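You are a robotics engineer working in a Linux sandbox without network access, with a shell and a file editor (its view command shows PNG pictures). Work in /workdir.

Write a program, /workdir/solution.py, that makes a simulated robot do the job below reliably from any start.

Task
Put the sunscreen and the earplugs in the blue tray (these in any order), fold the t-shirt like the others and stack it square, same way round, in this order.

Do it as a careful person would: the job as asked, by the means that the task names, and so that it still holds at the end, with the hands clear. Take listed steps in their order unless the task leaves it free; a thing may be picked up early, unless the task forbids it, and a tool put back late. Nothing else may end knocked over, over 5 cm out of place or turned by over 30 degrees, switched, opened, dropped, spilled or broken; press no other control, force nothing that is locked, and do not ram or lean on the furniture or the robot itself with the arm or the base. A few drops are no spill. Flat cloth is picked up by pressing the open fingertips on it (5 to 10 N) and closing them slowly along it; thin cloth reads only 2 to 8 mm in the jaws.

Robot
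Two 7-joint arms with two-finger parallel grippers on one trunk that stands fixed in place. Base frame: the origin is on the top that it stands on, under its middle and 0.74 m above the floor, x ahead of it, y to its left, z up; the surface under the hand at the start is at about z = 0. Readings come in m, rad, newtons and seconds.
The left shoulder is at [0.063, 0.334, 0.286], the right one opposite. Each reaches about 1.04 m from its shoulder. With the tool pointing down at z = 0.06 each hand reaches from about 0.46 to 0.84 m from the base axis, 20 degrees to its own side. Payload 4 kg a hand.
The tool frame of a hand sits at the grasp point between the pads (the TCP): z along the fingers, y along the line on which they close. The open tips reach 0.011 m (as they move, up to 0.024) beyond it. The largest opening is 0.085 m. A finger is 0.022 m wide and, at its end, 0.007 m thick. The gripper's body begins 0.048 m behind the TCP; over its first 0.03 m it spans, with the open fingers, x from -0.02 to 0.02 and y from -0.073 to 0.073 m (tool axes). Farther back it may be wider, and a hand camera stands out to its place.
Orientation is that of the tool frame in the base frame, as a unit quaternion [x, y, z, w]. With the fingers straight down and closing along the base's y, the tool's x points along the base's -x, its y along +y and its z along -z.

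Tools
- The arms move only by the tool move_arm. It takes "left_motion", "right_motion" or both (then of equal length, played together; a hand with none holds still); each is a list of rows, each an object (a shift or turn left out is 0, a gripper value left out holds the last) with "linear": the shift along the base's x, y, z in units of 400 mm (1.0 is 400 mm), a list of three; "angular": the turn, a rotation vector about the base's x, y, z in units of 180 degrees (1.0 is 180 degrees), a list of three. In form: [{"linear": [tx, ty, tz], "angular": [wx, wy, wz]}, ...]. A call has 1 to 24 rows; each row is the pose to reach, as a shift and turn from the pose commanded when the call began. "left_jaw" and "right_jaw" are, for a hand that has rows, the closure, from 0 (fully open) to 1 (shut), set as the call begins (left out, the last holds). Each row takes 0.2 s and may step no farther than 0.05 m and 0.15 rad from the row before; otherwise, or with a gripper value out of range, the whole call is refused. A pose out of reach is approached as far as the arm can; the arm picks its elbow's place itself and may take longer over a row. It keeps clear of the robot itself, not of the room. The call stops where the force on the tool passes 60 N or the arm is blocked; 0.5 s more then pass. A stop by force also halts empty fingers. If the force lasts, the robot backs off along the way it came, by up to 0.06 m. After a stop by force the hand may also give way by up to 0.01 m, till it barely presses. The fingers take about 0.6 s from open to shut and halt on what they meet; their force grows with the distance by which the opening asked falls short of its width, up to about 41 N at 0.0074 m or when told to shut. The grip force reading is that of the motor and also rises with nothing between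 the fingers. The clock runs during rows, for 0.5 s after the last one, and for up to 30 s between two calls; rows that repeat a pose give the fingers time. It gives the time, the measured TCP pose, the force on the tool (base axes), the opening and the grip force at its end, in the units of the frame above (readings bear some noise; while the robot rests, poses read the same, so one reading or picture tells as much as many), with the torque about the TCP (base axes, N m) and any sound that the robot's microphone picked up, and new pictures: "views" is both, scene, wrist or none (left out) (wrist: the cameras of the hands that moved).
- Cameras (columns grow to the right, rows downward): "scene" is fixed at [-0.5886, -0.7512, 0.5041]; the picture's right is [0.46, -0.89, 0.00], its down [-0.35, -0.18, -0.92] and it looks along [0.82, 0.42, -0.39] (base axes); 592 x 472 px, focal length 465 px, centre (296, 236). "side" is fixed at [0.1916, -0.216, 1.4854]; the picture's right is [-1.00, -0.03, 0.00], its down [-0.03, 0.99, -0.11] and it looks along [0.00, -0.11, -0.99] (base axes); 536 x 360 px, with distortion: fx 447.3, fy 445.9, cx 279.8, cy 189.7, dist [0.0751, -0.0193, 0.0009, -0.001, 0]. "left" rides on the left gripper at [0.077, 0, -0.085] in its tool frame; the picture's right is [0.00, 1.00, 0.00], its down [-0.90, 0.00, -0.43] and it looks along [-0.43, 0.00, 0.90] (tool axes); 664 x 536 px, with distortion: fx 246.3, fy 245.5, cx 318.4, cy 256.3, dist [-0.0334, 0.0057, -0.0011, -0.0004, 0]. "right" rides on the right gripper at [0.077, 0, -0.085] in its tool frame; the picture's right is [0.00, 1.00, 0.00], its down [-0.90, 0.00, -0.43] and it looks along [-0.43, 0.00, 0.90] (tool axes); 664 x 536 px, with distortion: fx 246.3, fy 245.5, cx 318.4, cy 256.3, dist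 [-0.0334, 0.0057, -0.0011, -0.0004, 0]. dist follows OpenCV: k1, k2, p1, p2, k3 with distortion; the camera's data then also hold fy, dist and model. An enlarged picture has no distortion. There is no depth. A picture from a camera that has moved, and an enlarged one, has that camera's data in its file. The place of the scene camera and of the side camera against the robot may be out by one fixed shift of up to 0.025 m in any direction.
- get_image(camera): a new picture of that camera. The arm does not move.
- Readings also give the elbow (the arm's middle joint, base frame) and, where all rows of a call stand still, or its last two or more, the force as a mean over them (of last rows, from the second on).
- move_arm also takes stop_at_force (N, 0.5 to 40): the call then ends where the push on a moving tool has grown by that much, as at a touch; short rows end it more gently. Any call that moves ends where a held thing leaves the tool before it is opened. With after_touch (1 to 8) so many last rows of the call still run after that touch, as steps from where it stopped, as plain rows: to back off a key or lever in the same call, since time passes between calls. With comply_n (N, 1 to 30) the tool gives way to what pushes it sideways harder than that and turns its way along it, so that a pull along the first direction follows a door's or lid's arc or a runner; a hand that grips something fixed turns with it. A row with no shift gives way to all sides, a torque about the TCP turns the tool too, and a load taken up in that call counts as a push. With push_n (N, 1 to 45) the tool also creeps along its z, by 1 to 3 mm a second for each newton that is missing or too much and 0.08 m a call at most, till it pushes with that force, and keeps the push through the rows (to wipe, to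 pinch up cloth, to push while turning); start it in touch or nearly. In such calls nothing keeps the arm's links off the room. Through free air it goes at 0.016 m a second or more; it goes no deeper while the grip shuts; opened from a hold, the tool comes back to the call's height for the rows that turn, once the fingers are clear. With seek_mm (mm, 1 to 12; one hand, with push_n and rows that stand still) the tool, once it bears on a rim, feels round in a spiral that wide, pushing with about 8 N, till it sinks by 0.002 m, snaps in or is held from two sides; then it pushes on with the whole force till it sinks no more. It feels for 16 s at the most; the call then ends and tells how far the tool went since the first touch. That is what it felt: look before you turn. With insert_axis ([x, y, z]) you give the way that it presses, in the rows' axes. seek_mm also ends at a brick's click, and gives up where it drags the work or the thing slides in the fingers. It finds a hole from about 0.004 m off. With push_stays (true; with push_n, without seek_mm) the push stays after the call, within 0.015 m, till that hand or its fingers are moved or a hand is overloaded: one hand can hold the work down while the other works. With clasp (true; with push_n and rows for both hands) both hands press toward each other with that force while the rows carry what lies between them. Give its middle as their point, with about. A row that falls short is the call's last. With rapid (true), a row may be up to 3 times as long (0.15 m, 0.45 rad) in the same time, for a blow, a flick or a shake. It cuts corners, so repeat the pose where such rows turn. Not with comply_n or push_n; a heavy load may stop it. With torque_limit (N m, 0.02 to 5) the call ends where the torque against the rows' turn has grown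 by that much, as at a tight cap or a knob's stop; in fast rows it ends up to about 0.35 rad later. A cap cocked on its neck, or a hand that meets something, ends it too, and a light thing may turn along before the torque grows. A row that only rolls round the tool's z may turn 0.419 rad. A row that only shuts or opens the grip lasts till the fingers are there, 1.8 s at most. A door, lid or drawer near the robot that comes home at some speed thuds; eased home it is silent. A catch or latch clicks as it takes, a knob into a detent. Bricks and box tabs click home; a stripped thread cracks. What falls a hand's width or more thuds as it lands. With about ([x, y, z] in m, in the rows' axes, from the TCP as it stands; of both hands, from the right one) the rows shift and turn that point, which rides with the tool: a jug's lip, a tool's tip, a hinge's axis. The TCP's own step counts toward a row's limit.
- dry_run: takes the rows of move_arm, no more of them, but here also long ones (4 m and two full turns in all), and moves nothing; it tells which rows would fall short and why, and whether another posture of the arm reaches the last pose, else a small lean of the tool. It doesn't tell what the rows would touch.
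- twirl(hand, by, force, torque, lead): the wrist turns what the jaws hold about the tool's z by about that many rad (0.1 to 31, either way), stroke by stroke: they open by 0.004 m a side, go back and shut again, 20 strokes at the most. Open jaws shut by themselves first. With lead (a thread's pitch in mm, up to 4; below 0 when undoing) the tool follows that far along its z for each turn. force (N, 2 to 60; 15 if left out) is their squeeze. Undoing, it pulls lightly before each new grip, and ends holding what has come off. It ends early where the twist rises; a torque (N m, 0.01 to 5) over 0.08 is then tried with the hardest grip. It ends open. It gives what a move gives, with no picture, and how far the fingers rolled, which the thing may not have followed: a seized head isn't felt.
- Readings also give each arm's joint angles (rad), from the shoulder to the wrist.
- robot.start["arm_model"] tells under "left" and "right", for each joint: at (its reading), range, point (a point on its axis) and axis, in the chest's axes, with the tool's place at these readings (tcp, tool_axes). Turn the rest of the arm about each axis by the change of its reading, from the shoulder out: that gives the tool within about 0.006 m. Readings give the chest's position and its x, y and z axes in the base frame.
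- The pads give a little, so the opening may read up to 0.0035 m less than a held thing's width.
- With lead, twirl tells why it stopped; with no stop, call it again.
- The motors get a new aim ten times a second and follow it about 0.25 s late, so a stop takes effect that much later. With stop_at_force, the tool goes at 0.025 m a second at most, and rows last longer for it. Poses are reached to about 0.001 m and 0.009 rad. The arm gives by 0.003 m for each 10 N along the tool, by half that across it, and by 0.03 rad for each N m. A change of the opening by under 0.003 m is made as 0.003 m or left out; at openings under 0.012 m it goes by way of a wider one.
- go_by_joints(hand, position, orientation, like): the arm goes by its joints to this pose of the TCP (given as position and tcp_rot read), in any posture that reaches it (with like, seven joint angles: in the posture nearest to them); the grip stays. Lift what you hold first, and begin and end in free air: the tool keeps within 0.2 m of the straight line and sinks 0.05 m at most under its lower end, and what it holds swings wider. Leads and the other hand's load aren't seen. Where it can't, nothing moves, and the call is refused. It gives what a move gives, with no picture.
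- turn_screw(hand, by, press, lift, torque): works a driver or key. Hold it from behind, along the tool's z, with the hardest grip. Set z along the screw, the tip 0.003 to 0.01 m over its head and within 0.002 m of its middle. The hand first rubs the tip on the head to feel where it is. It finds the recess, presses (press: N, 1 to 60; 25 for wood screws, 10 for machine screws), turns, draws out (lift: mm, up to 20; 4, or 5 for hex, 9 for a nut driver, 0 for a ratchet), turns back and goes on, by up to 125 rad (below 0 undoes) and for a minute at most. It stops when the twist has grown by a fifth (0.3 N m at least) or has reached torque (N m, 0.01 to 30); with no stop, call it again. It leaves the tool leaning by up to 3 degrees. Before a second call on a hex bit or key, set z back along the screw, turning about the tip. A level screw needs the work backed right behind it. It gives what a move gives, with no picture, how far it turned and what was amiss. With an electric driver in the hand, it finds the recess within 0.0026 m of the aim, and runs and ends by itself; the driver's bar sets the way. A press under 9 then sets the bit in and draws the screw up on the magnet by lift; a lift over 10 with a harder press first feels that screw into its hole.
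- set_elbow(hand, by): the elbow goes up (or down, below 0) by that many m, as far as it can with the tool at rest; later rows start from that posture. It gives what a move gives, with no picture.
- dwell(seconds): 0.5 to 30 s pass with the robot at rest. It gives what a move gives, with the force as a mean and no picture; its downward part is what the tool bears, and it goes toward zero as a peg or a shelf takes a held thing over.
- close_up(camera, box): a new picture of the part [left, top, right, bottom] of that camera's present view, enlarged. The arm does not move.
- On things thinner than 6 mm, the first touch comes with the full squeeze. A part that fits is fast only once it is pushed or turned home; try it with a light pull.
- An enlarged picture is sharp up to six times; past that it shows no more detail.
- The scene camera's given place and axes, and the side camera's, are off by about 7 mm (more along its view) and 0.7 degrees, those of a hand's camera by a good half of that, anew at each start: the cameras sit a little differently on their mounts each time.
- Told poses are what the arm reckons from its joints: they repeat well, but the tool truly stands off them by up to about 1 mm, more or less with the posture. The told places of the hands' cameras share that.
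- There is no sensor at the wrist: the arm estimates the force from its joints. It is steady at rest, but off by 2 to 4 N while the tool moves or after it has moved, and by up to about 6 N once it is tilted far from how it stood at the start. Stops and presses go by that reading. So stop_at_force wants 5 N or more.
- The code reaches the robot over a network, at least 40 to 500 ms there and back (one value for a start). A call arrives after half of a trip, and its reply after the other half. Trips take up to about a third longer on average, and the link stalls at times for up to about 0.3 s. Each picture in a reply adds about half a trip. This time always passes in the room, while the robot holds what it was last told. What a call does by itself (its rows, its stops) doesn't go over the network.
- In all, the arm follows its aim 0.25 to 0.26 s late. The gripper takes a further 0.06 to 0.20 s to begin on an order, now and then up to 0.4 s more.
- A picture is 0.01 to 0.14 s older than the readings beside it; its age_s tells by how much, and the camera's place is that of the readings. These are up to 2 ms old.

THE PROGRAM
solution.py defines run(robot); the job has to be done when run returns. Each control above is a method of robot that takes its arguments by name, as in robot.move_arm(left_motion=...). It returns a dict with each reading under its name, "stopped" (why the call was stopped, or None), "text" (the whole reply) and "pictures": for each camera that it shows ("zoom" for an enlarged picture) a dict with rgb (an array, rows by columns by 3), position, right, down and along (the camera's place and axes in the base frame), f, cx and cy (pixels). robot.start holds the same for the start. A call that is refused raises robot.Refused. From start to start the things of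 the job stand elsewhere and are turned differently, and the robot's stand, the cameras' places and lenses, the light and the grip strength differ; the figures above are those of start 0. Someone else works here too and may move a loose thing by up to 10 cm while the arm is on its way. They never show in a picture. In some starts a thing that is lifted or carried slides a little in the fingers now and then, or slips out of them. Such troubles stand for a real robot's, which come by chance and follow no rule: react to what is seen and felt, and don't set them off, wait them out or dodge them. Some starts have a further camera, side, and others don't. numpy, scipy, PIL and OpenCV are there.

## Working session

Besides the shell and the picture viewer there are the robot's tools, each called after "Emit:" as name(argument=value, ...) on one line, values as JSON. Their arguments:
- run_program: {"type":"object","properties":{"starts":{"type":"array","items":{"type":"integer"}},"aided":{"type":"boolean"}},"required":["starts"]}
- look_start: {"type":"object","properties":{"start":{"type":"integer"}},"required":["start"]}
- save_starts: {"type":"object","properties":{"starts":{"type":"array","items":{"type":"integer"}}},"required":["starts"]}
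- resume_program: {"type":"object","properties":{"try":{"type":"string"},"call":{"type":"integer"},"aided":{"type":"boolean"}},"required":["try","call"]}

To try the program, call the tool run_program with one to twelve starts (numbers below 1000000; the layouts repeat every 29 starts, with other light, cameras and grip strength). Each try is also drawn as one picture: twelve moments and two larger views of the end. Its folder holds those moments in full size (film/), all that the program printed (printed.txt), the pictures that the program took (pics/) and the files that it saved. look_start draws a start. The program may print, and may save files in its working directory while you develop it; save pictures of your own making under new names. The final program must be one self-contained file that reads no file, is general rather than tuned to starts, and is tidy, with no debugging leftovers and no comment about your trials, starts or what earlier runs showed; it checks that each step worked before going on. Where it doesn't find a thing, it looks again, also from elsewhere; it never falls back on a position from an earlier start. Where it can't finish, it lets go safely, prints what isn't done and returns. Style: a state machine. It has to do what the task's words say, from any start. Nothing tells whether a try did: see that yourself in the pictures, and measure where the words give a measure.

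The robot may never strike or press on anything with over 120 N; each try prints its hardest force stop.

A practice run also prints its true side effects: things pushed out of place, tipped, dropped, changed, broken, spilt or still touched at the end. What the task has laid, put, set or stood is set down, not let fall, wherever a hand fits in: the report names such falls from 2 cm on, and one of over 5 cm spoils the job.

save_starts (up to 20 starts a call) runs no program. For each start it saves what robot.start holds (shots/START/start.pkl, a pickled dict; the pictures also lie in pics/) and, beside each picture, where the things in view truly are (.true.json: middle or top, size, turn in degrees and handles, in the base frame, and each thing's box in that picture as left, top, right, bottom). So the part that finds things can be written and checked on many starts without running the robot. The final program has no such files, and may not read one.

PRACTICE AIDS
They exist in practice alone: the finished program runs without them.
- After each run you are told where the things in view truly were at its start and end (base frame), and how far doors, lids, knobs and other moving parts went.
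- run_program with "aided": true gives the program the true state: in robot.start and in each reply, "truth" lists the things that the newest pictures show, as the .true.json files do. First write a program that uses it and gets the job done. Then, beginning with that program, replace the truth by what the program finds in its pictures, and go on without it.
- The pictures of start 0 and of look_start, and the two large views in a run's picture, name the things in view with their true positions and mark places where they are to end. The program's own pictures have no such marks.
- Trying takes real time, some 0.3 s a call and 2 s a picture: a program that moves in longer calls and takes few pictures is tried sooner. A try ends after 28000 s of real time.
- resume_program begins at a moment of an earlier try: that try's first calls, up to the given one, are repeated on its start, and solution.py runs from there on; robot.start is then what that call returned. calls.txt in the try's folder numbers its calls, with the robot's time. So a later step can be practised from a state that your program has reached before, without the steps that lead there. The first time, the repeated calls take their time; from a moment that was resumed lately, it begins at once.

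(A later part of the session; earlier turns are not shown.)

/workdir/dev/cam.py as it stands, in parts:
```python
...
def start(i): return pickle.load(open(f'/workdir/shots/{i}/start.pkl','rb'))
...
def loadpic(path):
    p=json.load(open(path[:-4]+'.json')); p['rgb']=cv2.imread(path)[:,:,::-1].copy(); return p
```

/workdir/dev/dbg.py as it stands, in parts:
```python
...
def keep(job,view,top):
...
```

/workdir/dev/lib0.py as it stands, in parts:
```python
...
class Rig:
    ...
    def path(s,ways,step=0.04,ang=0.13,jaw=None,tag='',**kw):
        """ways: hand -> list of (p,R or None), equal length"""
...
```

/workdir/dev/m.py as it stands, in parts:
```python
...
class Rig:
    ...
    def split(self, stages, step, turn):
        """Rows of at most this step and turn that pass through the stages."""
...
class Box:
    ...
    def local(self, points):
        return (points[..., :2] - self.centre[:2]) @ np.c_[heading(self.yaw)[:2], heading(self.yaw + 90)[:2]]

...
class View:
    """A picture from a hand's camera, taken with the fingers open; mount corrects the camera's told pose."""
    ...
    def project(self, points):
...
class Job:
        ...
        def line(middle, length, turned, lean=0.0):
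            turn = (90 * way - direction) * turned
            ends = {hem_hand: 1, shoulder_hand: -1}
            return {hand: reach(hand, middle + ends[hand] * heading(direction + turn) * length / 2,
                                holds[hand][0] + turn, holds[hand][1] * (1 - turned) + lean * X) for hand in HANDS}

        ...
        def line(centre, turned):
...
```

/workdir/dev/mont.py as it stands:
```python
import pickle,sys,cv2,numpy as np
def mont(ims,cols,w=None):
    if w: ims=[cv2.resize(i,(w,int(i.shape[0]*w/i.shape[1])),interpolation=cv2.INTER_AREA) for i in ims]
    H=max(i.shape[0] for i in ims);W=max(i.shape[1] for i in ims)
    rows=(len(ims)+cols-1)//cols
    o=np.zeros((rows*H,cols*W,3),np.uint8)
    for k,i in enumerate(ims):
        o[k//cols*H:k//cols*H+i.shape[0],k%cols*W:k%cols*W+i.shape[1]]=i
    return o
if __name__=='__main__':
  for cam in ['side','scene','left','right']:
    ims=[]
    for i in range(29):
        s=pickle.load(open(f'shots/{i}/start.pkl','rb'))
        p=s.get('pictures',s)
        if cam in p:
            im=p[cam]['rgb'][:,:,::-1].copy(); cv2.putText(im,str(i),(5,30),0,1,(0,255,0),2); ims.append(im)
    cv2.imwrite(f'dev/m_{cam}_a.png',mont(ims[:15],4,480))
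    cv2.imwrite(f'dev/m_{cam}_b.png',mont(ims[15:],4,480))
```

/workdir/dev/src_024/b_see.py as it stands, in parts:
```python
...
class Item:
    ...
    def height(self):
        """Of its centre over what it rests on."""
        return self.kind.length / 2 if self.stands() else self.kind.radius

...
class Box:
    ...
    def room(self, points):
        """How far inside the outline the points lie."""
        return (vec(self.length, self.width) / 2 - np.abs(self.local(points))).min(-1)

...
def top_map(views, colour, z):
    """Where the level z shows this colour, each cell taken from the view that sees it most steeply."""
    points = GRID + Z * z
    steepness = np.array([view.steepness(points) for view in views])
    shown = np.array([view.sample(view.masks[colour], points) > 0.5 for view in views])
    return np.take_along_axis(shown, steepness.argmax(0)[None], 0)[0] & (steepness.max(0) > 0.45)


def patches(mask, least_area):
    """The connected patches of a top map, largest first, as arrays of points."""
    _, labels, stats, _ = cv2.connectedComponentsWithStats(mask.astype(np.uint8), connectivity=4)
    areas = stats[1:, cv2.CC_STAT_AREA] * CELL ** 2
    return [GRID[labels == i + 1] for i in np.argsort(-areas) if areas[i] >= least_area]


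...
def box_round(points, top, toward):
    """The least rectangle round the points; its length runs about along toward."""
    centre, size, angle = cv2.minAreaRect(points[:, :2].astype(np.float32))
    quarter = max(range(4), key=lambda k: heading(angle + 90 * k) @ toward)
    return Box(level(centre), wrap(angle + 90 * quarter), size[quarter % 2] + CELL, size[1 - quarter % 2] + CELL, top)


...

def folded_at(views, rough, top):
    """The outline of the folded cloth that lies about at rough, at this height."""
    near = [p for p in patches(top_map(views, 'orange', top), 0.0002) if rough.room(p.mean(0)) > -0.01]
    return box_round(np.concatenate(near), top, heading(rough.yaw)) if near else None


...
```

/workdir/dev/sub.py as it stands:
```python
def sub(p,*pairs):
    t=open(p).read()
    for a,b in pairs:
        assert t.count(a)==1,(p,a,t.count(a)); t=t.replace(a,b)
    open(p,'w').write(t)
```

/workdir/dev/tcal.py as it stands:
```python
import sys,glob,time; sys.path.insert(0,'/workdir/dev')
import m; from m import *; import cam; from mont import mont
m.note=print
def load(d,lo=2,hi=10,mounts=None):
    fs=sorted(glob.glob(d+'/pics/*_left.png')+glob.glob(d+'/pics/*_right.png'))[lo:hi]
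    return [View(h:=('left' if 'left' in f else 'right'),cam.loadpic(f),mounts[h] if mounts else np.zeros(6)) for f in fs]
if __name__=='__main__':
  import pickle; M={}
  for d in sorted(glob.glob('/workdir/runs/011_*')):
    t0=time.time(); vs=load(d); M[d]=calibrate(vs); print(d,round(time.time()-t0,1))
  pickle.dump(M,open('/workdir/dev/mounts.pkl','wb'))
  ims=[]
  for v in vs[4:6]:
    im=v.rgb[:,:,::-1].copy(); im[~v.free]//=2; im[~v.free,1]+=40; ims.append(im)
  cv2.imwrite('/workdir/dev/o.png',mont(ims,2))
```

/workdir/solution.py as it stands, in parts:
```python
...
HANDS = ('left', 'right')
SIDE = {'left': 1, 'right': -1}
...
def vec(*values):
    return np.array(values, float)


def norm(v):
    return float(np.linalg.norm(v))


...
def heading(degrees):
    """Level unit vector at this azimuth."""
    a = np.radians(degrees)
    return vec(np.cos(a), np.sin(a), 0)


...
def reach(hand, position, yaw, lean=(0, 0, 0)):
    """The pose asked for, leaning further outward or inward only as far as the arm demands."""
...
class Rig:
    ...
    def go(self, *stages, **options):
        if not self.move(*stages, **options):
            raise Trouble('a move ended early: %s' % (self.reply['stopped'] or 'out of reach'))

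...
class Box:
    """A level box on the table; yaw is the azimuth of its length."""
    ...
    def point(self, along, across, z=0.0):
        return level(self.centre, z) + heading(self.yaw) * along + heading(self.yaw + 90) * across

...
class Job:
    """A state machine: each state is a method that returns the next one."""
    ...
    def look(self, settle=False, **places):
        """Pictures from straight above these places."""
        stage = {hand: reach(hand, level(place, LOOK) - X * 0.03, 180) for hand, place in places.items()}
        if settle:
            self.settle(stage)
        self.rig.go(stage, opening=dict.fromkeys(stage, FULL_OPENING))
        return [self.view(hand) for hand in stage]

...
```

```bash
cd /workdir/dev; for s in 718 723 698; do grep -n "close_up" ../runs/025_start$s/calls.txt | cut -c1-150; done; cat build.py; cat st.py; cat sp.py; ls ../runs/025_start718
```

```text
155:155 361.8 s close_up
165:165 383.7 s close_up
187:187 411.0 s close_up
197:197 432.8 s close_up
155:155 353.4 s close_up
165:165 374.9 s close_up
import sys,re
# usage: build.py dev|final out parts...
mode,out=sys.argv[1:3]; t=''.join(open(f'/workdir/dev/src/{p}.py').read() for p in sys.argv[3:])
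if mode=='final': t=''.join(l for l in t.splitlines(True) if not l.rstrip().endswith('#D'))
else: t=t.replace('import itertools\n',"import itertools\nimport sys; sys.path.insert(0,'/workdir/dev')\nfrom dbg import *\n",1)
open(out,'w').write(t)
import sys,glob,pickle,re; sys.path.insert(0,'/workdir/dev')
import m; from m import *; from mont import mont
# usage: st.py run cols res [starts]   : stacks in the pile's frame, pile outline (green), +2.5 cm (red)
run,cols,res=sys.argv[1],int(sys.argv[2]),float(sys.argv[3]); ims=[]
fs=sorted(glob.glob(f'/workdir/runs/{run}_start*/stack'+__import__('os').environ.get('K','1')+'.pkl'))
for f in fs:
    s=re.findall(r'start(\d+)',f)[0]
    if len(sys.argv)>4 and s not in sys.argv[4:]: continue
    D=pickle.load(open(f,'rb')); v=View('left',D['pic'],D['mount']); p=Box(*D['pile'])
    a=np.arange(0.235,-0.235,-res); b=np.arange(0.19,-0.19,-res)
    P=p.point(a[:,None,None],b[None,:,None],0.047)
    im=cv2.remap(v.rgb[:,:,::-1].copy(),v.project(P),None,cv2.INTER_LINEAR)
    px=lambda al,ac:(int((0.19-ac)/res),int((0.235-al)/res))
    for sa in (1,-1):
        for sb in (1,-1):
            c=px(sa*p.length/2,sb*p.width/2)
            cv2.line(im,c,px(sa*(p.length/2-0.03),sb*p.width/2),(0,255,0),1); cv2.line(im,c,px(sa*p.length/2,sb*(p.width/2-0.03)),(0,255,0),1)
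    t=open(f.rsplit('/',1)[0]+'/printed.txt').read(); sp=re.findall(r"'tag': '([^']*)'",t) or re.findall(r"'span': ([\d.]+)",t)
    cv2.putText(im,f's{s} {f[-5]} {sp[0] if sp else ""}',(4,14),0,0.5,(0,255,0),1); ims.append(im)
cv2.imwrite('/workdir/dev/o.png',mont(ims,cols))
import sys,glob,pickle,re; sys.path.insert(0,'/workdir/dev')
import m; from m import *; from mont import mont; import cam
from tcal import load
m.note=lambda *a: None
# usage: sp.py run cols res [starts] : strips in their own frame
run,cols,res=sys.argv[1],int(sys.argv[2]),float(sys.argv[3]); ims=[]
for d in sorted(glob.glob(f'/workdir/runs/{run}_start*')):
    s=re.findall(r'start(\d+)',d)[0]
    if len(sys.argv)>4 and s not in sys.argv[4:]: continue
    log=open(d+'/log.txt').read()
    if 'STATE check_strip' not in log: continue
    g=re.search(r'calibrate .*\] (\[.*\])',log); guess=np.array(eval(g.group(1)))
    mounts=dict(zip(HANDS,(guess*np.tile([0.004]*3+[0.007]*3,2)).reshape(2,6)))
    part=log[log.index('STATE check_strip'):]
    l=re.search(r'\| l (\[[^\]]*\]).*\| r (\[[^\]]*\])',part); P={h:vec(*eval(l.group(i+1))) for i,h in enumerate(HANDS)}
    b=re.search(r'strip Box\(centre=array\((\[[^\]]*\])\), yaw=([-\d.]+), length=([\d.]+).*edges ([-\d.]+) ([-\d.]+) tips (.*)',part)
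    box=Box(vec(*eval(b.group(1))),float(b.group(2)),float(b.group(3)),0,0); tips=eval(b.group(6)) or [-0.345,0]
    vs=[]
    for h in HANDS:
        c=[(norm(vec(*p['position'])-P[h]-vec(0.077,0,0.085)),i,p) for i,p in enumerate(cam.loadpic(f) for f in sorted(glob.glob(d+f'/pics/*_{h}.png')))]
        c=[x for x in c if x[0]<min(y[0] for y in c)+0.002]
        vs.append(View(h,c[0][2],mounts[h]))
    a=np.arange(0.74,-0.03,-res); bb=np.arange(0.19,-0.19,-res)
    sl,of=float(b.group(4)),float(b.group(5)); box=Box(box.point(tips[0],of+sl*tips[0]),box.yaw+np.degrees(sl),0,0,0); Q=box.point(a[:,None,None],bb[None,:,None],0.005)
    st=np.array([v.steepness(Q) for v in vs]); I=np.array([cv2.remap(v.rgb[:,:,::-1].copy(),v.project(Q),None,cv2.INTER_LINEAR) for v in vs])
    im=np.ascontiguousarray(np.take_along_axis(I,st.argmax(0)[None,:,:,None],0)[0])
    for sb in (1,-1): x=int((0.19-sb*0.143)/res); im[::4,x]=(0,255,0)
    im[int((0.74-0.38)/res),::4]=(0,255,0)
    t=open(d+'/printed.txt').read(); sp=re.findall(r"'tag': '([^']*)'",t)
    cv2.putText(im,f's{s} {sp[0] if sp else ""}',(4,14),0,0.5,(0,255,0),1); ims.append(im)
cv2.imwrite('/workdir/dev/o.png',mont(ims,cols))
calls.txt
film
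film.png
log.txt
pics
printed.txt
solution.py
stack1.pkl
stack2.pkl
```

```bash
cd /workdir/dev; cat > src/t_pat.py <<'E'


def run(robot):
    import glob, pickle, json
    job = Job(robot); rig = job.rig
    here = vec(*robot.start['pictures']['zoom']['position'])
    f = min(glob.glob('/workdir/runs/02[45]_*/stack1.pkl'), key=lambda f: norm(vec(*pickle.load(open(f, 'rb'))['pic']['position']) - here))
    D = pickle.load(open(f, 'rb')); print(f)
    job.mounts = dict(left=D['mount'], right=np.zeros(6)); pile = job.pile = Box(*D['pile'])
    pickle.dump(D, open('stack0.pkl', 'wb'))
    for P in json.load(open('/workdir/dev/pat.json')):
        def stage(out, z, along=P['along']):
            return {hand: reach(hand, pile.point(along, SIDE[hand] * (pile.width / 2 + 0.011 + out), z), pile.yaw + 270,
                                -SIDE[hand] * P['lean'] * heading(pile.yaw + 90)) for hand in HANDS}
        rig.go(stage(0.06, 0.2), stage(0.045, P['z']), opening=dict.fromkeys(HANDS, P['open']))
        rig.go(stage(-P['deep'], P['z']), step=0.01)
        if P.get('sweep'): rig.go(stage(-P['deep'], P['z'], P['sweep']), step=0.02)
        robot.close_up(camera='right', box=[170, 200, 470, 440]); robot.close_up(camera='left', box=[170, 200, 470, 440])
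        rig.go(stage(0.045, P['z'] + 0.005, P.get('sweep', P['along'])), stage(0.06, 0.2))
        rig.go({'right': reach('right', vec(0.40, 0.0, 0.3), 220)})
        job.look(left=pile.centre)
        keep(job, None, 0.06)
E
echo '[{"along":-0.11,"lean":10,"z":0.04,"deep":-0.002,"open":0.085},{"along":-0.11,"lean":10,"z":0.06,"deep":0.012,"open":0.085}]' > pat.json
python build.py dev ../solution.py a_base b_see c_plan d_job t_pat
```

```text
(no output)
```

Emit:
resume_program(try="025_start718", call=155, aided=true)

```text
start 718: the program ran to its end; ended at 399 s after 20 calls; force stops 0; side effects: tee pile was pushed out of place; picture: runs/026_start718/film.png
truly, at the start (base frame, m): sunscreen middle [0.168, 0.048, 0.056], turned 58.0 degrees; blue tray top [0.44, -0.33, 0.004], turned 90.0 degrees; earplugs middle [0.092, -0.216, 0.023], turned 7.0 degrees; orange t-shirt middle [0.384, 0.135, 0.011], its own corners (two of the hem, then the upper outer ends) [[0.628, -0.135, 0.002], [0.577, 0.34, 0.001], [0.248, 0.494, 0.009], [0.32, -0.192, 0.001]], the middle of its top edge [0.185, 0.157, 0.002], 65% lying open; blue tray middle [0.44, -0.33, 0.02], turned 90.0 degrees
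truly, at the end (base frame, m): sunscreen middle [0.385, -0.354, 0.06], turned -17.0 degrees; blue tray top [0.44, -0.33, 0.004], turned 90.0 degrees; earplugs middle [0.497, -0.327, 0.027], turned -68.0 degrees; orange t-shirt middle [0.423, 0.516, 0.052], its own corners (two of the hem, then the upper outer ends) [[0.308, 0.421, 0.044], [0.305, 0.552, 0.045], [0.31, 0.504, 0.047], [0.325, 0.479, 0.056]], the middle of its top edge [0.235, 0.503, 0.041], 30% lying open; folded orange t-shirt middle [0.402, 0.508, 0.029], turned 94.0 degrees; folded orange t-shirt middle [0.407, 0.514, 0.01], turned 91.0 degrees; blue tray middle [0.44, -0.33, 0.02], turned 90.0 degrees; padlock middle [0.08, -0.07, 0.008], turned -93.0 degrees
/workdir/runs/025_start718/stack1.pkl
```

```bash
cd /workdir/dev; cat > tp.py <<'E'
import sys,glob,pickle,re; sys.path.insert(0,'/workdir/dev')
import m; from m import *; from mont import mont
# usage: tp.py cols res dirs... : every stackN.pkl of the folders
cols,res=int(sys.argv[1]),float(sys.argv[2]); ims=[]
for d in sys.argv[3:]:
  for f in sorted(glob.glob(f'/workdir/runs/{d}*/stack?.pkl')):
    D=pickle.load(open(f,'rb')); v=View('left',D['pic'],D['mount']); p=Box(*D['pile'])
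    a=np.arange(0.235,-0.235,-res); b=np.arange(0.19,-0.19,-res)
    im=cv2.remap(v.rgb[:,:,::-1].copy(),v.project(p.point(a[:,None,None],b[None,:,None],0.047)),None,cv2.INTER_LINEAR)
    px=lambda al,ac:(int((0.19-ac)/res),int((0.235-al)/res))
    for sa in (1,-1):
        for sb in (1,-1):
            c=px(sa*p.length/2,sb*p.width/2)
            cv2.line(im,c,px(sa*(p.length/2-0.03),sb*p.width/2),(0,255,0),1); cv2.line(im,c,px(sa*p.length/2,sb*(p.width/2-0.03)),(0,255,0),1)
    cv2.putText(im,f.split('/')[-2]+' '+f[-5],(4,14),0,0.5,(0,255,0),1); ims.append(im)
    T=D['truth']; T=T.get('things',T) if isinstance(T,dict) else T
    if not T: continue
    s=[t for t in T if t['name']=='orange t-shirt'][0]
    C=np.array(s['corners']); C=np.round(np.c_[p.local(C),C[:,2]]*1000).astype(int); q=lambda sx,sy:C[np.argmax(C[:,0]*sx+C[:,1]*sy)].tolist()
    print(f.split('/')[-2],f[-5],'shL',q(-1,1),'shR',q(-1,-1),'fL',q(1,1),'fR',q(1,-1),'top',s['top_z'],'neck',np.round(p.local(vec(*s['neck']))*1000))
cv2.imwrite('/workdir/dev/o.png',mont(ims,cols))
E
python tp.py 3 0.001 026
```

```text
026_start718 0 shL [-143, 169, 21] shR [-140, -151, 38] fL [184, 132, 50] fR [164, -123, 64] top 0.081 neck [-171.    3.]
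026_start718 1 shL [-144, 168, 20] shR [-140, -151, 38] fL [185, 132, 50] fR [165, -123, 64] top 0.081 neck [-171.    3.]
026_start718 2 shL [-143, 168, 19] shR [-140, -151, 38] fL [185, 132, 50] fR [165, -123, 64] top 0.081 neck [-171.    3.]
```

View /workdir/dev/o.png

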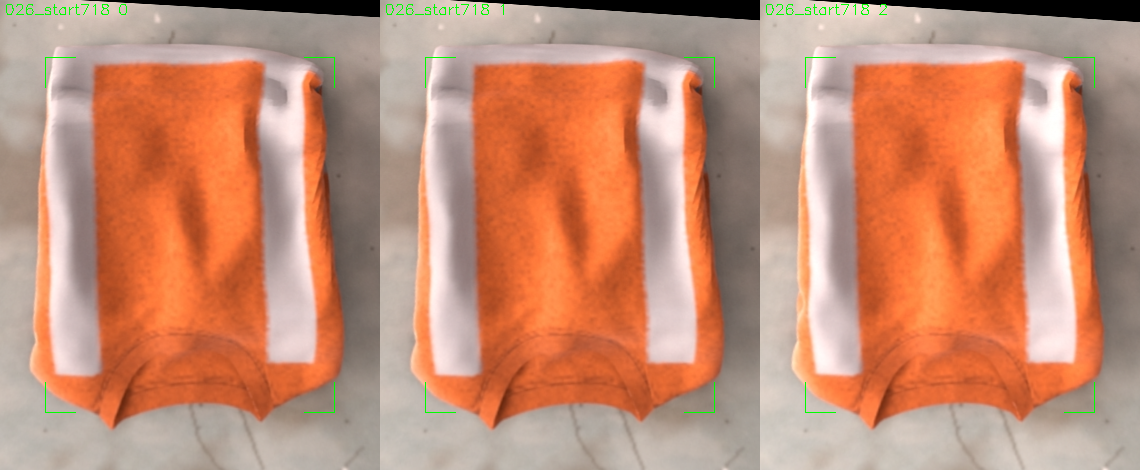

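```bash
cd /workdir/dev; ls ../runs/026_start718/pics | grep png; grep "^\[" ../runs/026_start718/log.txt | cut -c1-170; python - <<'E'
import cv2,glob
from mont import mont
fs=sorted(glob.glob('/workdir/runs/026_start718/pics/*zoom*.png'))
print(fs)
ims=[cv2.resize(cv2.imread(f),(450,360)) for f in fs]
cv2.imwrite('o.png',mont(ims[-6:-4]+ims[-3:-1],2))
E
```

```text
189_zoom.png
192_zoom.png
193_zoom.png
198_left.png
199_left.png
200_zoom.png
203_zoom.png
204_zoom.png
209_left.png
210_left.png
211_zoom.png
[0 t=361.8 w=1196] | l [0.376, 0.512, 0.42] F[0.4, 0.7, -0.2] o84.8 g0 | r [0.45, -0.35, 0.419] F[0.7, 1.1, 0.9] o52.8 g0  1.76 times; it has an f, cx and cy of its own
[1 t=367.4 w=1204] | l [0.284, 0.706, 0.04] F[-0.6, 0.3, -0.7] o84.8 g0 | r [0.309, 0.3, 0.042] F[0.9, 0.5, 0.9] o84.8 g0 
[2 t=369.3 w=1210] | l [0.286, 0.664, 0.04] F[-0.1, 0.8, 0.1] o84.8 g0 | r [0.306, 0.343, 0.039] F[0.0, 0.6, 0.9] o84.8 g0 
[3 t=372.9 w=1234] | l [0.282, 0.721, 0.199] F[0.3, 0.2, -0.1] o84.8 g0 | r [0.31, 0.286, 0.199] F[0.0, 0.9, 1.1] o84.8 g0 
[4 t=375.3 w=1238] | l [0.283, 0.721, 0.199] F[0.2, 0.0, -0.2] o84.8 g0 | r [0.399, -0.0, 0.3] F[-0.7, 1.1, 0.0] o85.1 g0 
[5 t=378.6 w=1242] | l [0.376, 0.51, 0.42] F[-0.1, 1.9, -0.8] o84.8 g0 | r [0.399, 0.0, 0.3] F[-0.8, 1.2, -0.1] o84.8 g0 
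[9 t=385.0 w=1253] | l [0.284, 0.707, 0.06] F[0.1, -0.4, -0.2] o84.8 g0 | r [0.309, 0.3, 0.061] F[0.2, 0.4, -0.1] o84.8 g0 
[10 t=387.1 w=1262] | l [0.288, 0.65, 0.06] F[-0.4, 0.9, -0.1] o84.8 g0 | r [0.304, 0.357, 0.06] F[0.2, 0.7, 0.6] o85.1 g0 
[11 t=390.8 w=1289] | l [0.283, 0.722, 0.2] F[0.3, 0.4, 0.7] o84.8 g0 | r [0.31, 0.286, 0.198] F[-0.4, 0.3, 0.8] o84.8 g0 
[12 t=393.9 w=1292] | l [0.283, 0.722, 0.2] F[0.4, 0.6, 0.7] o84.8 g0 | r [0.4, 0.0, 0.3] F[0.4, 0.4, 0.4] o84.8 g0 
[13 t=397.2 w=1296] | l [0.376, 0.51, 0.42] F[-1.3, 1.6, -0.9] o84.8 g0 | r [0.4, 0.0, 0.3] F[0.2, 0.4, 0.5] o84.8 g0 
['/workdir/runs/026_start718/pics/189_zoom.png', '/workdir/runs/026_start718/pics/192_zoom.png', '/workdir/runs/026_start718/pics/193_zoom.png', '/workdir/runs/026_start718/pics/200_zoom.png', '/workdir/runs/026_start718/pics/203_zoom.png', '/workdir/runs/026_start718/pics/204_zoom.png', '/workdir/runs/026_start718/pics/211_zoom.png']
```

View /workdir/dev/o.png

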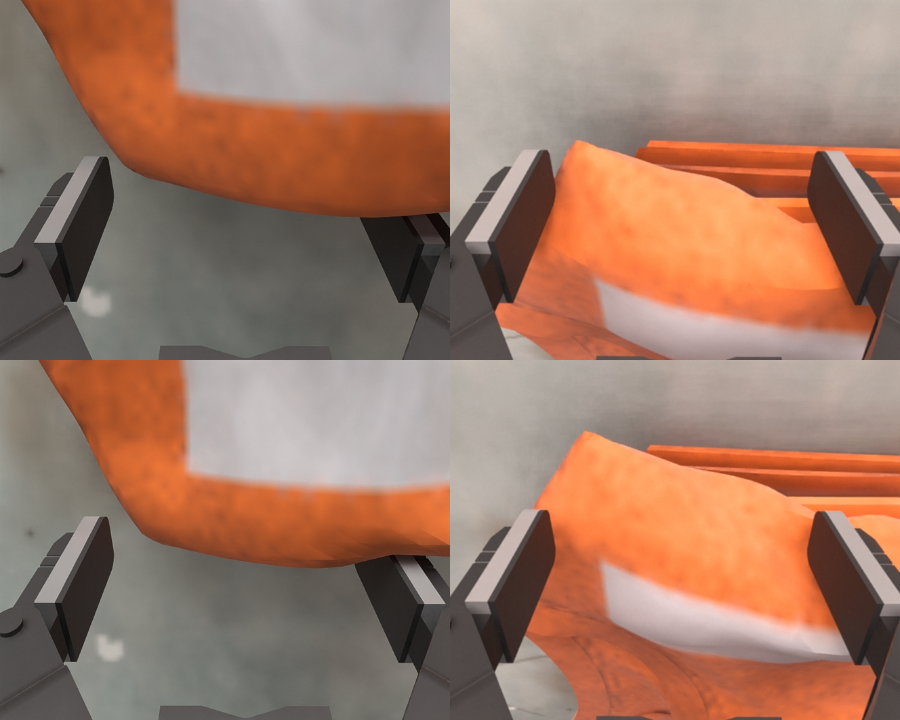

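```bash
cd /workdir/dev; echo '[{"along":-0.108,"lean":20,"z":0.045,"deep":0.003,"open":0.04},{"along":-0.108,"lean":20,"z":0.063,"deep":0.025,"open":0.04},{"along":-0.108,"lean":20,"z":0.063,"deep":0.045,"open":0.04}]' > pat.json
```

```text
(no output)
```

Emit:
resume_program(try="025_start718", call=155, aided=true)

```text
start 718: the program ran to its end; ended at 416 s after 30 calls; force stops 0; side effects: tee pile was pushed out of place; picture: runs/027_start718/film.png
truly, at the start (base frame, m): sunscreen middle [0.168, 0.048, 0.056], turned 58.0 degrees; blue tray top [0.44, -0.33, 0.004], turned 90.0 degrees; earplugs middle [0.092, -0.216, 0.023], turned 7.0 degrees; orange t-shirt middle [0.384, 0.135, 0.011], its own corners (two of the hem, then the upper outer ends) [[0.628, -0.135, 0.002], [0.577, 0.34, 0.001], [0.248, 0.494, 0.009], [0.32, -0.192, 0.001]], the middle of its top edge [0.185, 0.157, 0.002], 65% lying open; blue tray middle [0.44, -0.33, 0.02], turned 90.0 degrees
truly, at the end (base frame, m): sunscreen middle [0.385, -0.354, 0.06], turned -17.0 degrees; blue tray top [0.44, -0.33, 0.004], turned 90.0 degrees; earplugs middle [0.497, -0.327, 0.027], turned -68.0 degrees; orange t-shirt middle [0.429, 0.508, 0.052], its own corners (two of the hem, then the upper outer ends) [[0.322, 0.408, 0.044], [0.311, 0.537, 0.045], [0.317, 0.49, 0.048], [0.335, 0.468, 0.055]], the middle of its top edge [0.243, 0.487, 0.041], 29% lying open; folded orange t-shirt middle [0.406, 0.5, 0.029], turned 96.0 degrees; folded orange t-shirt middle [0.41, 0.505, 0.01], turned 94.0 degrees; blue tray middle [0.44, -0.33, 0.02], turned 90.0 degrees; padlock middle [0.08, -0.07, 0.008], turned -93.0 degrees
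/workdir/runs/025_start718/stack1.pkl
```

```bash
cd /workdir/dev; python tp.py 4 0.0012 027;  python - <<'E'
import cv2,glob,numpy as np
from mont import mont
fs=sorted(glob.glob('/workdir/runs/027_start718/pics/*zoom*.png'))[1:]
ims=[cv2.resize(cv2.imread(f),(300,240)) for k,f in enumerate(fs) if k%3<2]
a=cv2.imread('o.png'); b=mont(ims[0::2]+ims[1::2],3)
w=max(a.shape[1],b.shape[1]); pad=lambda i:np.pad(i,((0,0),(0,w-i.shape[1]),(0,0)))
cv2.imwrite('o.png',np.r_[pad(a),pad(b)])
E
```

```text
027_start718 0 shL [-143, 169, 21] shR [-140, -151, 38] fL [184, 132, 50] fR [164, -123, 64] top 0.081 neck [-171.    3.]
027_start718 1 shL [-142, 164, 25] shR [-135, -151, 38] fL [189, 132, 50] fR [170, -123, 51] top 0.081 neck [-166.    2.]
027_start718 2 shL [-141, 159, 20] shR [-146, -133, 47] fL [188, 132, 49] fR [172, -123, 51] top 0.081 neck [-166.   -1.]
027_start718 3 shL [-147, 140, 28] shR [-142, -128, 49] fL [186, 131, 50] fR [178, -125, 51] top 0.084 neck [-164.  -13.]
```

View /workdir/dev/o.png

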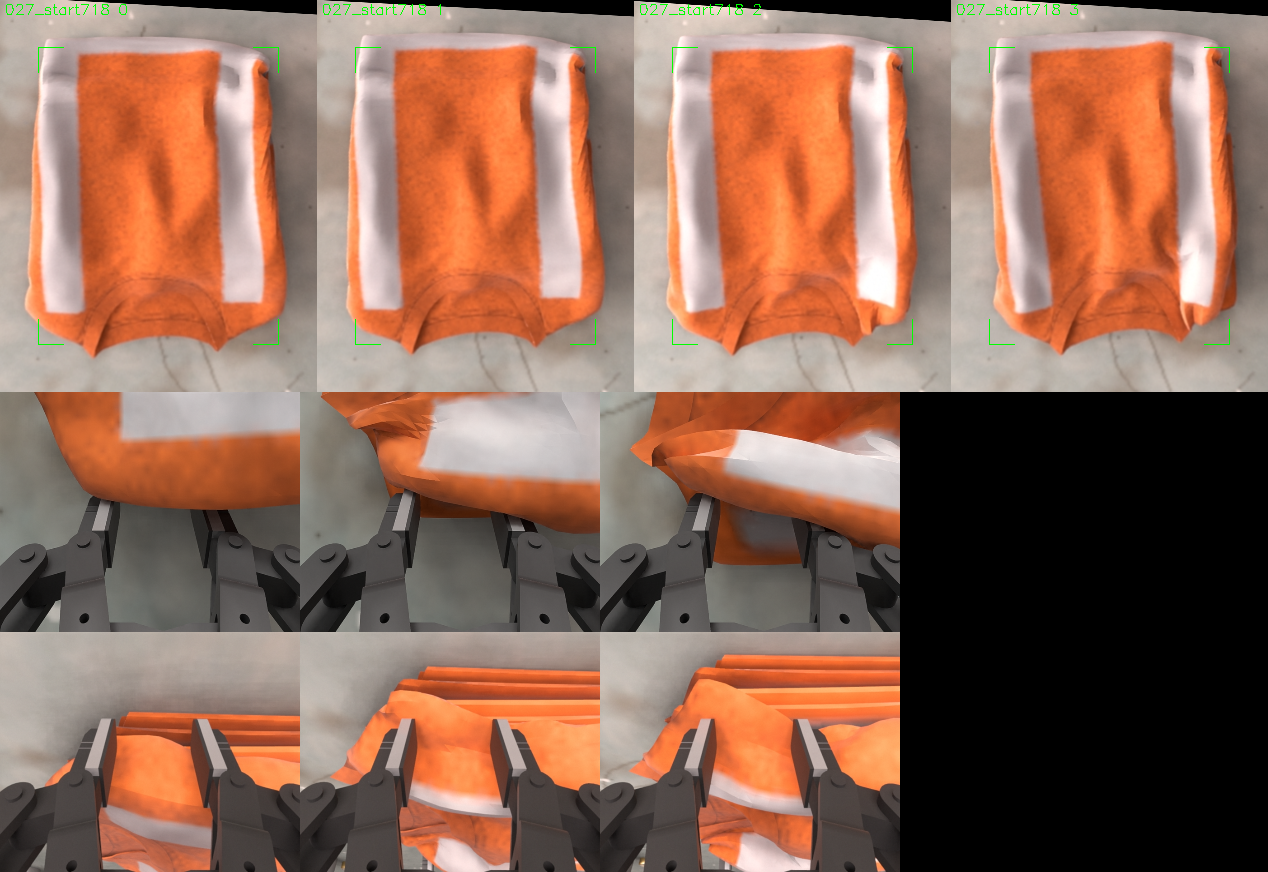

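```bash
cd /workdir/dev; python - <<'E'
from sub import sub
sub('src/b_see.py',
('''def folded_at(views, rough, top):
    """The outline of the folded cloth that lies about at rough, at this height."""
    near = [p for p in patches(top_map(views, 'orange', top), 0.0002) if rough.room(p.mean(0)) > -0.01]
    return box_round(np.concatenate(near), top, heading(rough.yaw)) if near else None
''','''def cloth_at(views, rough, top):
    """The orange points of the folded cloth that lies about at rough, at this height."""
    near = [p for p in patches(top_map(views, 'orange', top), 0.0002) if rough.room(p.mean(0)) > -0.01]
    return np.concatenate(near + [np.empty((0, 3))])


def folded_at(views, rough, top):
    points = cloth_at(views, rough, top)
    return box_round(points, top, heading(rough.yaw)) if len(points) else None


def overhang(view, pile, side):
    """How far cloth hangs over this side of the pile, and where along it."""
    along, across = pile.local(cloth_at([view], pile, pile.top + 0.006)).T
    beyond = side * across - pile.width / 2
    most = beyond.max(initial=-1)
    return most, along[beyond > most - 0.006].mean() if len(along) else 0.0
'''))
E
python build.py dev m.py a_base b_see c_plan d_job; cat > to.py <<'E'
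import sys,glob,pickle,re; sys.path.insert(0,'/workdir/dev')
import m; from m import *
import cam
for run in sys.argv[1:]:
  out=[]
  for f in sorted(glob.glob(f'/workdir/runs/{run}_*/stack1.pkl')):
    D=pickle.load(open(f,'rb')); p=Box(*D['pile']); d=f.rsplit('/',1)[0]
    pics=[cam.loadpic(g) for g in sorted(glob.glob(d+'/pics/*_left.png'))]
    pic=[q for q in pics if norm(vec(*q['position'])-vec(*D['pic']['position']))<0.002][-1]
    v=View('left',pic,D['mount'])
    T=D['truth']; T=T.get('things',T) if isinstance(T,dict) else T
    s=[t for t in T if t['name']=='orange t-shirt'][0]; P=[t for t in T if t['name'].startswith('folded') and t['centre'][2]>0.02]
    tb=Box(vec(*P[0]['centre']),P[0]['yaw']-90,0.372,0.286,0) if P else p
    C=tb.local(np.array(s['corners']))
    L,R=overhang(v,p,1),overhang(v,p,-1)
    out.append(f"{d[-3:]} L {L[0]*1000:3.0f}@{L[1]*1000:4.0f} true {C[:,1].max()*1000-143:3.0f}  R {R[0]*1000:3.0f}@{R[1]*1000:4.0f} true {-C[:,1].min()*1000-143:3.0f}  w {p.width*1000:.0f}")
  for i in range(0,len(out),2): print('   |   '.join(out[i:i+2]))
E
python to.py 021 024 025
```

```text
609 L   4@ -49 true   3  R  11@ -85 true   1  w 286   |   610 L  11@-128 true  12  R  -2@ -63 true -17  w 289
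611 L  14@ -49 true  16  R   7@ -72 true  -7  w 288   |   612 L  15@ -79 true  15  R   9@-128 true  -1  w 287
613 L  15@-103 true  18  R  17@ -87 true  -4  w 288   |   616 L  10@-112 true  11  R   8@ -98 true   0  w 288
622 L   4@ -16 true   6  R   7@ -99 true   2  w 287   |   624 L  17@ -49 true  19  R  14@ -99 true  10  w 284
625 L   1@ -65 true -10  R  17@ -96 true  15  w 285   |   626 L   5@ -37 true -10  R  18@ -90 true  11  w 285
634 L   1@-114 true   1  R  13@-129 true   6  w 287   |   635 L  13@ -98 true  14  R   8@ -83 true  -6  w 286
646 L   6@ -76 true  -0  R  11@ -94 true   6  w 284   |   668 L  13@ -81 true  13  R  11@ -49 true  -7  w 283
670 L  -2@-131 true  25  R   6@ -95 true  -4  w 287   |   673 L  15@ -81 true  11  R  -1@ -68 true -25  w 288
674 L  11@ -76 true  12  R  13@ -91 true   6  w 285   |   676 L   3@ -75 true   1  R  19@ -79 true   1  w 287
679 L   6@-148 true   4  R   6@ -86 true  -0  w 285   |   681 L  19@-131 true  26  R  -1@ -87 true -14  w 284
683 L  -1@ -87 true  -5  R   9@-103 true   6  w 285   |   684 L   2@  -8 true   1  R   8@ -97 true   0  w 289
687 L  20@-130 true  23  R   9@ -38 true  -7  w 286   |   693 L   7@-121 true   9  R  13@ -88 true   7  w 286
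698 L  21@ -67 true  11  R  18@-116 true  11  w 285   |   701 L   1@ -97 true  -6  R  15@-103 true  11  w 286
706 L  15@ -31 true  17  R   2@ -84 true  -4  w 289   |   707 L   8@ -71 true  -2  R   5@ -93 true   1  w 285
714 L   9@ -14 true  -6  R   8@ -74 true  -4  w 289   |   715 L   5@ -45 true  -1  R  11@ -88 true   5  w 286
717 L   7@ -79 true   5  R   6@-109 true  -3  w 286   |   718 L  12@ -68 true  29  R  11@ -98 true   5  w 288
719 L  16@-111 true  24  R  -1@ -86 true -12  w 286   |   720 L   7@ -61 true   1  R  14@-101 true   7  w 286
723 L  12@-119 true  15  R  14@-101 true  13  w 287   |   724 L  14@ -65 true  12  R  -4@ -17 true -10  w 285
```

```bash
cd /workdir/dev; python - <<'E'
from sub import sub
sub('src/t_pat.py',
("""        rig.go(stage(0.06, 0.2), stage(0.045, P['z']), opening=dict.fromkeys(HANDS, P['open']))
        rig.go(stage(-P['deep'], P['z']), step=0.01)
""","""        rig.go(stage(0.06, 0.2), stage(0.045, 0.042), opening=dict.fromkeys(HANDS, P['open']))
        rig.go(stage(0.012, 0.042), stage(0, P['z']), stage(-P['deep'], P['z']), step=0.01)
"""),
("        robot.close_up(camera='right', box=[170, 200, 470, 440]); robot.close_up(camera='left', box=[170, 200, 470, 440])\n",""),
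("""        job.look(left=pile.centre)
""","""        v = job.look(left=pile.centre)[0]
        print([np.round(overhang(v, pile, s), 3) for s in (1, -1)])
"""))
E
echo '[{"along":-0.085,"lean":20,"z":0.063,"deep":0.016,"open":0.06},{"along":-0.085,"lean":20,"z":0.063,"deep":0.025,"open":0.06},{"along":-0.085,"lean":20,"z":0.063,"deep":0.034,"open":0.06}]' > pat.json; python build.py dev ../solution.py a_base b_see c_plan d_job t_pat
```

```text
(no output)
```

Emit:
resume_program(try="025_start718", call=155, aided=true)

```text
start 718: the program ran to its end; ended at 418 s after 24 calls; force stops 0; side effects: tee pile was pushed out of place; picture: runs/028_start718/film.png
truly, at the start (base frame, m): sunscreen middle [0.168, 0.048, 0.056], turned 58.0 degrees; blue tray top [0.44, -0.33, 0.004], turned 90.0 degrees; earplugs middle [0.092, -0.216, 0.023], turned 7.0 degrees; orange t-shirt middle [0.384, 0.135, 0.011], its own corners (two of the hem, then the upper outer ends) [[0.628, -0.135, 0.002], [0.577, 0.34, 0.001], [0.248, 0.494, 0.009], [0.32, -0.192, 0.001]], the middle of its top edge [0.185, 0.157, 0.002], 65% lying open; blue tray middle [0.44, -0.33, 0.02], turned 90.0 degrees
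truly, at the end (base frame, m): sunscreen middle [0.385, -0.354, 0.06], turned -17.0 degrees; blue tray top [0.44, -0.33, 0.004], turned 90.0 degrees; earplugs middle [0.497, -0.327, 0.027], turned -68.0 degrees; orange t-shirt middle [0.422, 0.515, 0.053], its own corners (two of the hem, then the upper outer ends) [[0.307, 0.425, 0.044], [0.305, 0.551, 0.045], [0.31, 0.504, 0.047], [0.325, 0.48, 0.056]], the middle of its top edge [0.234, 0.504, 0.041], 29% lying open; folded orange t-shirt middle [0.402, 0.508, 0.029], turned 94.0 degrees; folded orange t-shirt middle [0.407, 0.514, 0.01], turned 91.0 degrees; blue tray middle [0.44, -0.33, 0.02], turned 90.0 degrees; padlock middle [0.08, -0.07, 0.008], turned -93.0 degrees
/workdir/runs/025_start718/stack1.pkl
[array([ 0.017, -0.104]), array([ 0.01 , -0.087])]
[array([ 0.013, -0.102]), array([ 0.008, -0.085])]
[array([ 0.005, -0.037]), array([ 0.002, -0.064])]
```

```bash
cd /workdir/dev; python tp.py 4 0.0012 028
```

```text
028_start718 0 shL [-143, 169, 21] shR [-140, -151, 38] fL [184, 132, 50] fR [164, -123, 64] top 0.081 neck [-171.    3.]
028_start718 1 shL [-163, 141, 41] shR [-142, -149, 43] fL [185, 132, 50] fR [165, -123, 64] top 0.081 neck [-171.    3.]
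028_start718 2 shL [-164, 140, 48] shR [-144, -143, 41] fL [185, 132, 50] fR [164, -124, 51] top 0.081 neck [-171.    3.]
028_start718 3 shL [-158, 135, 50] shR [-160, -118, 59] fL [185, 132, 50] fR [164, -124, 51] top 0.081 neck [-172.    4.]
```

View /workdir/dev/o.png

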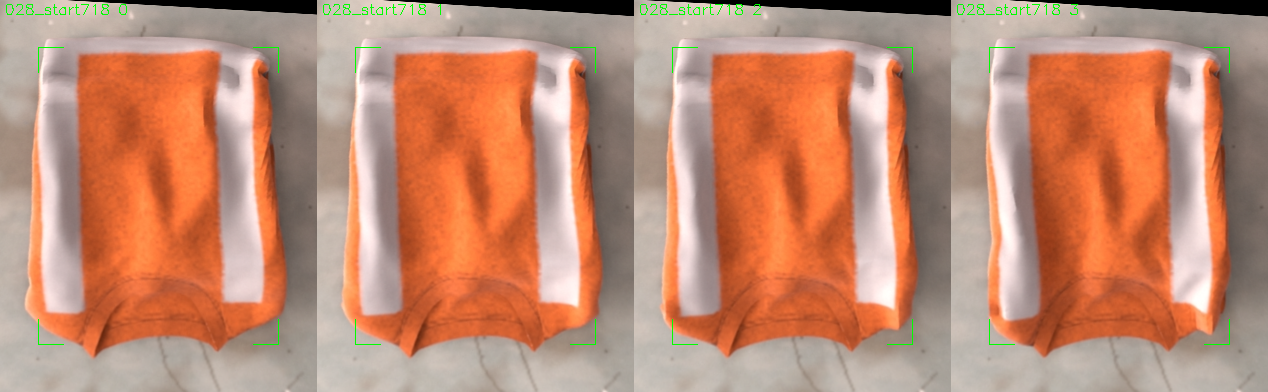

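```bash
cd /workdir/dev; grep -n -A14 "def zigzag" src_022/d_job.py; grep -n -B2 "^ZIGZAG" src_022/d_job.py; grep -n "zigzag(" src_022/d_job.py; cat mock.py | head -60; python sp.py 025 6 0.0018
```

```text
243:        def zigzag(hand, w):
244-            stations = ((2 * w - 0.533, 0.518), (2 * w - 0.533, 0.518), (2 * w - 0.533, 0.498),
245-                        (1.5 * w - 0.269, 0.5 * w + 0.244), (w, w + 0.015),
246-                        (0.715 * w, 0.722 * w + 0.033), (0.316 * w, 0.323 * w + 0.033), (0, 0.033))
247-            return [line(release + vec(-way * short, 0, z), FOLD_LINE, 1, np.interp(z, (0.3, 0.5), (0, 25)))[hand]
248-                    for short, z in stations]
249-
250-        laying = [{hem_hand: a, shoulder_hand: b} for a, b in zip(zigzag(hem_hand, ZIGZAG[0]), zigzag(shoulder_hand, ZIGZAG[1]))]
251-        start, gap, hang = (hem + shoulder) / 2, norm(hem - shoulder), release - X * way * 0.03
252-        self.carry_cloth(line(start + Z * 0.12, gap + 0.03, 0), line((start + hang) / 2 + Z * 0.35, gap + 0.08, 0.3),
253-                         line(0.2 * start + 0.8 * hang + Z * 0.52, 0.56, 0.62, 15), line(hang + Z * 0.54, 0.62, 1, 25))
254-        self.carry_cloth(*laying[:5], step=0.03)
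255-        self.carry_cloth(*laying[5:], step=0.025)
256-        self.let_go()
257-        self.strip = Strip(release - way * vec(0.135, 0.35, 0), way * Y, 0.69, 0.27)
19-FOLD_FROM_HEM_CORNER, FOLD_FROM_MIDDLE, FOLD_LINE = 0.106, 0.133, 0.636
20-# Laying the hanging shirt in a zigzag: how far short of where they let go the hands turn, at the hem and the shoulder.
21:ZIGZAG = (0.275, 0.275)
243:        def zigzag(hand, w):
250:        laying = [{hem_hand: a, shoulder_hand: b} for a, b in zip(zigzag(hem_hand, ZIGZAG[0]), zigzag(shoulder_hand, ZIGZAG[1]))]
import sys; sys.path.insert(0,'/workdir/dev')
import m, cam; from m import *
m.note=m.trace=lambda *a: None; m.print=lambda *a: None
class R:
    class Refused(Exception): pass
    start={h+k:v for h in HANDS for k,v in (('_position',[0.45,0.4*SIDE[h],0.42]),('_tcp_rot',[1,0,0,0]),('_opening',0.085),('_contact_force',[0,0,0]))}
class MR(Rig):
    def __init__(s): s.robot=R; s.aim={h:reach(h,vec(0.45,0.4*SIDE[h],0.42),180) for h in HANDS}; s.o=dict.fromkeys(HANDS,0.085); s.worst={}; s.reply={'stopped':None,'text':''}; s.n=0; s.phase=''; s.q={}
    def pose(s,h): return s.aim[h]
    def opening(s,h): return max(s.o[h],0.005)
    def push(s,h): return 0
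    def w(s,k,v):
        k=(s.phase,k)
        if k not in s.worst or v<s.worst[k][0]: s.worst[k]=(v,s.n)
    def check(s,jump=False):
        B={}
        for h in HANDS:
            p=posture(h,*s.aim[h])
            if p is None: s.w('reach '+h[0],-1); return
            for j in (1,3,4,5,6): s.w(f'{h[0]}q{j+1}',np.degrees(JOINT_LIMITS[j]-abs(p[0][j])))
            if not jump and h in s.q and np.abs(p[0]-s.q[h])[4:].max()>2: s.w('wrap '+h[0],-1)
            s.q[h]=p[0]; B[h]=np.r_[p[1],hand_balls(*s.aim[h],s.opening(h))]
            s.w('trunk',1000*clearance(B[h],TRUNK+[COLUMNS[i] for i in ((1,3) if h=='left' else (0,2))]))
        s.w('arms',1000*clearance(B['left'],[(b[:3],b[:3],b[3]) for b in B['right']]))
    def play(s,rows,opening=None,**o):
        s.o.update(opening or {}); s.n+=1
        for r in rows: s.aim.update(r); s.check()
        return True
    def swing(s,h,pose,joints=None): s.aim[h]=pose; s.q.pop(h,None); return True
def run1(i):
    T=cam.truth(i); j=Job.__new__(Job); j.rig=MR(); j.tries=Counter(); j.holding=set(); j.mounts=None
    sh=T['orange t-shirt']; c=np.array(sh['own_corners']); c[:,2]=0; ac=unit(c[1]-c[0]); hw=np.cross(ac,Z)
    ty=round(sh['centre'][1]-0.46,2); ty=min((-0.33,-0.43,-0.68,-0.73,-0.78),key=lambda y:abs(y-ty)); ty=T.get('blue tray',{}).get('centre',[0,ty])[1]
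    j.tray=Box(vec(0.44,ty,0),0,0.22,0.17,0.04); P=T.get('folded orange t-shirt')
    j.pile=Box(level(P['centre']),P['yaw']-90,0.356,0.286,0.034) if P else Box(vec(0.41,ty+1.04,0),(-11,11)[i%2],0.356,0.286,0.034)
    class Sh(Shirt):
        def inside_edge(s,st,out,ins): return st-out*ins if out@hw>0 else st+hw*(0.02+ins)
    j.spread_shirt=lambda: Sh(c[0],level(sh['neck'])-hw*0.017,ac,hw,None)
    j.view=lambda h: None; m.keep=lambda *a: None
    j.rig.phase='Z'; j.fold_sides()
    def ms(settle):
        mid=j.strip.collar+j.strip.hemward*0.35; j.look(settle,left=mid+Y*0.2,right=mid-Y*0.2); return j.strip
    j.measure_strip=ms; ms(False); j.rig.phase='P'
    j.pile_home=j.pile; j.locate_pile=lambda: j.look(left=j.pile.centre) and j.pile; j.fetch_pile()
    j.rig.phase='S'; j.stack(); j.rig.phase='P'; j.settle({'right': reach('right', vec(0.45, -0.35, LOOK), 180)}); j.return_pile()
    return ty,j
if __name__=='__main__':
    m.__dict__.update(eval(sys.argv[1]) if len(sys.argv)>1 else {})
    for i in (map(int,sys.argv[2:]) if len(sys.argv)>2 else range(29)):
        notes=[]; m.note=lambda *a: notes.append(a)
        try: ty,j=run1(i)
        except Trouble as e: print(i,e); continue
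        H=[n[0] for n in notes if isinstance(n[0],dict)][0]; F=[n[3] for n in notes if n[0]=='middle'][0]
        print(i,ty,' '.join(f'{h[0]:.0f}/{norm(h[1]):.0f}' for h in (*H.values(),F)),'|',' '.join(f'{k[0]}:{k[1]}={v[0]:.0f}@{v[1]}' for k,v in j.rig.worst.items() if v[0]<(30 if k[1] in('arms','trunk') else 9)))
```

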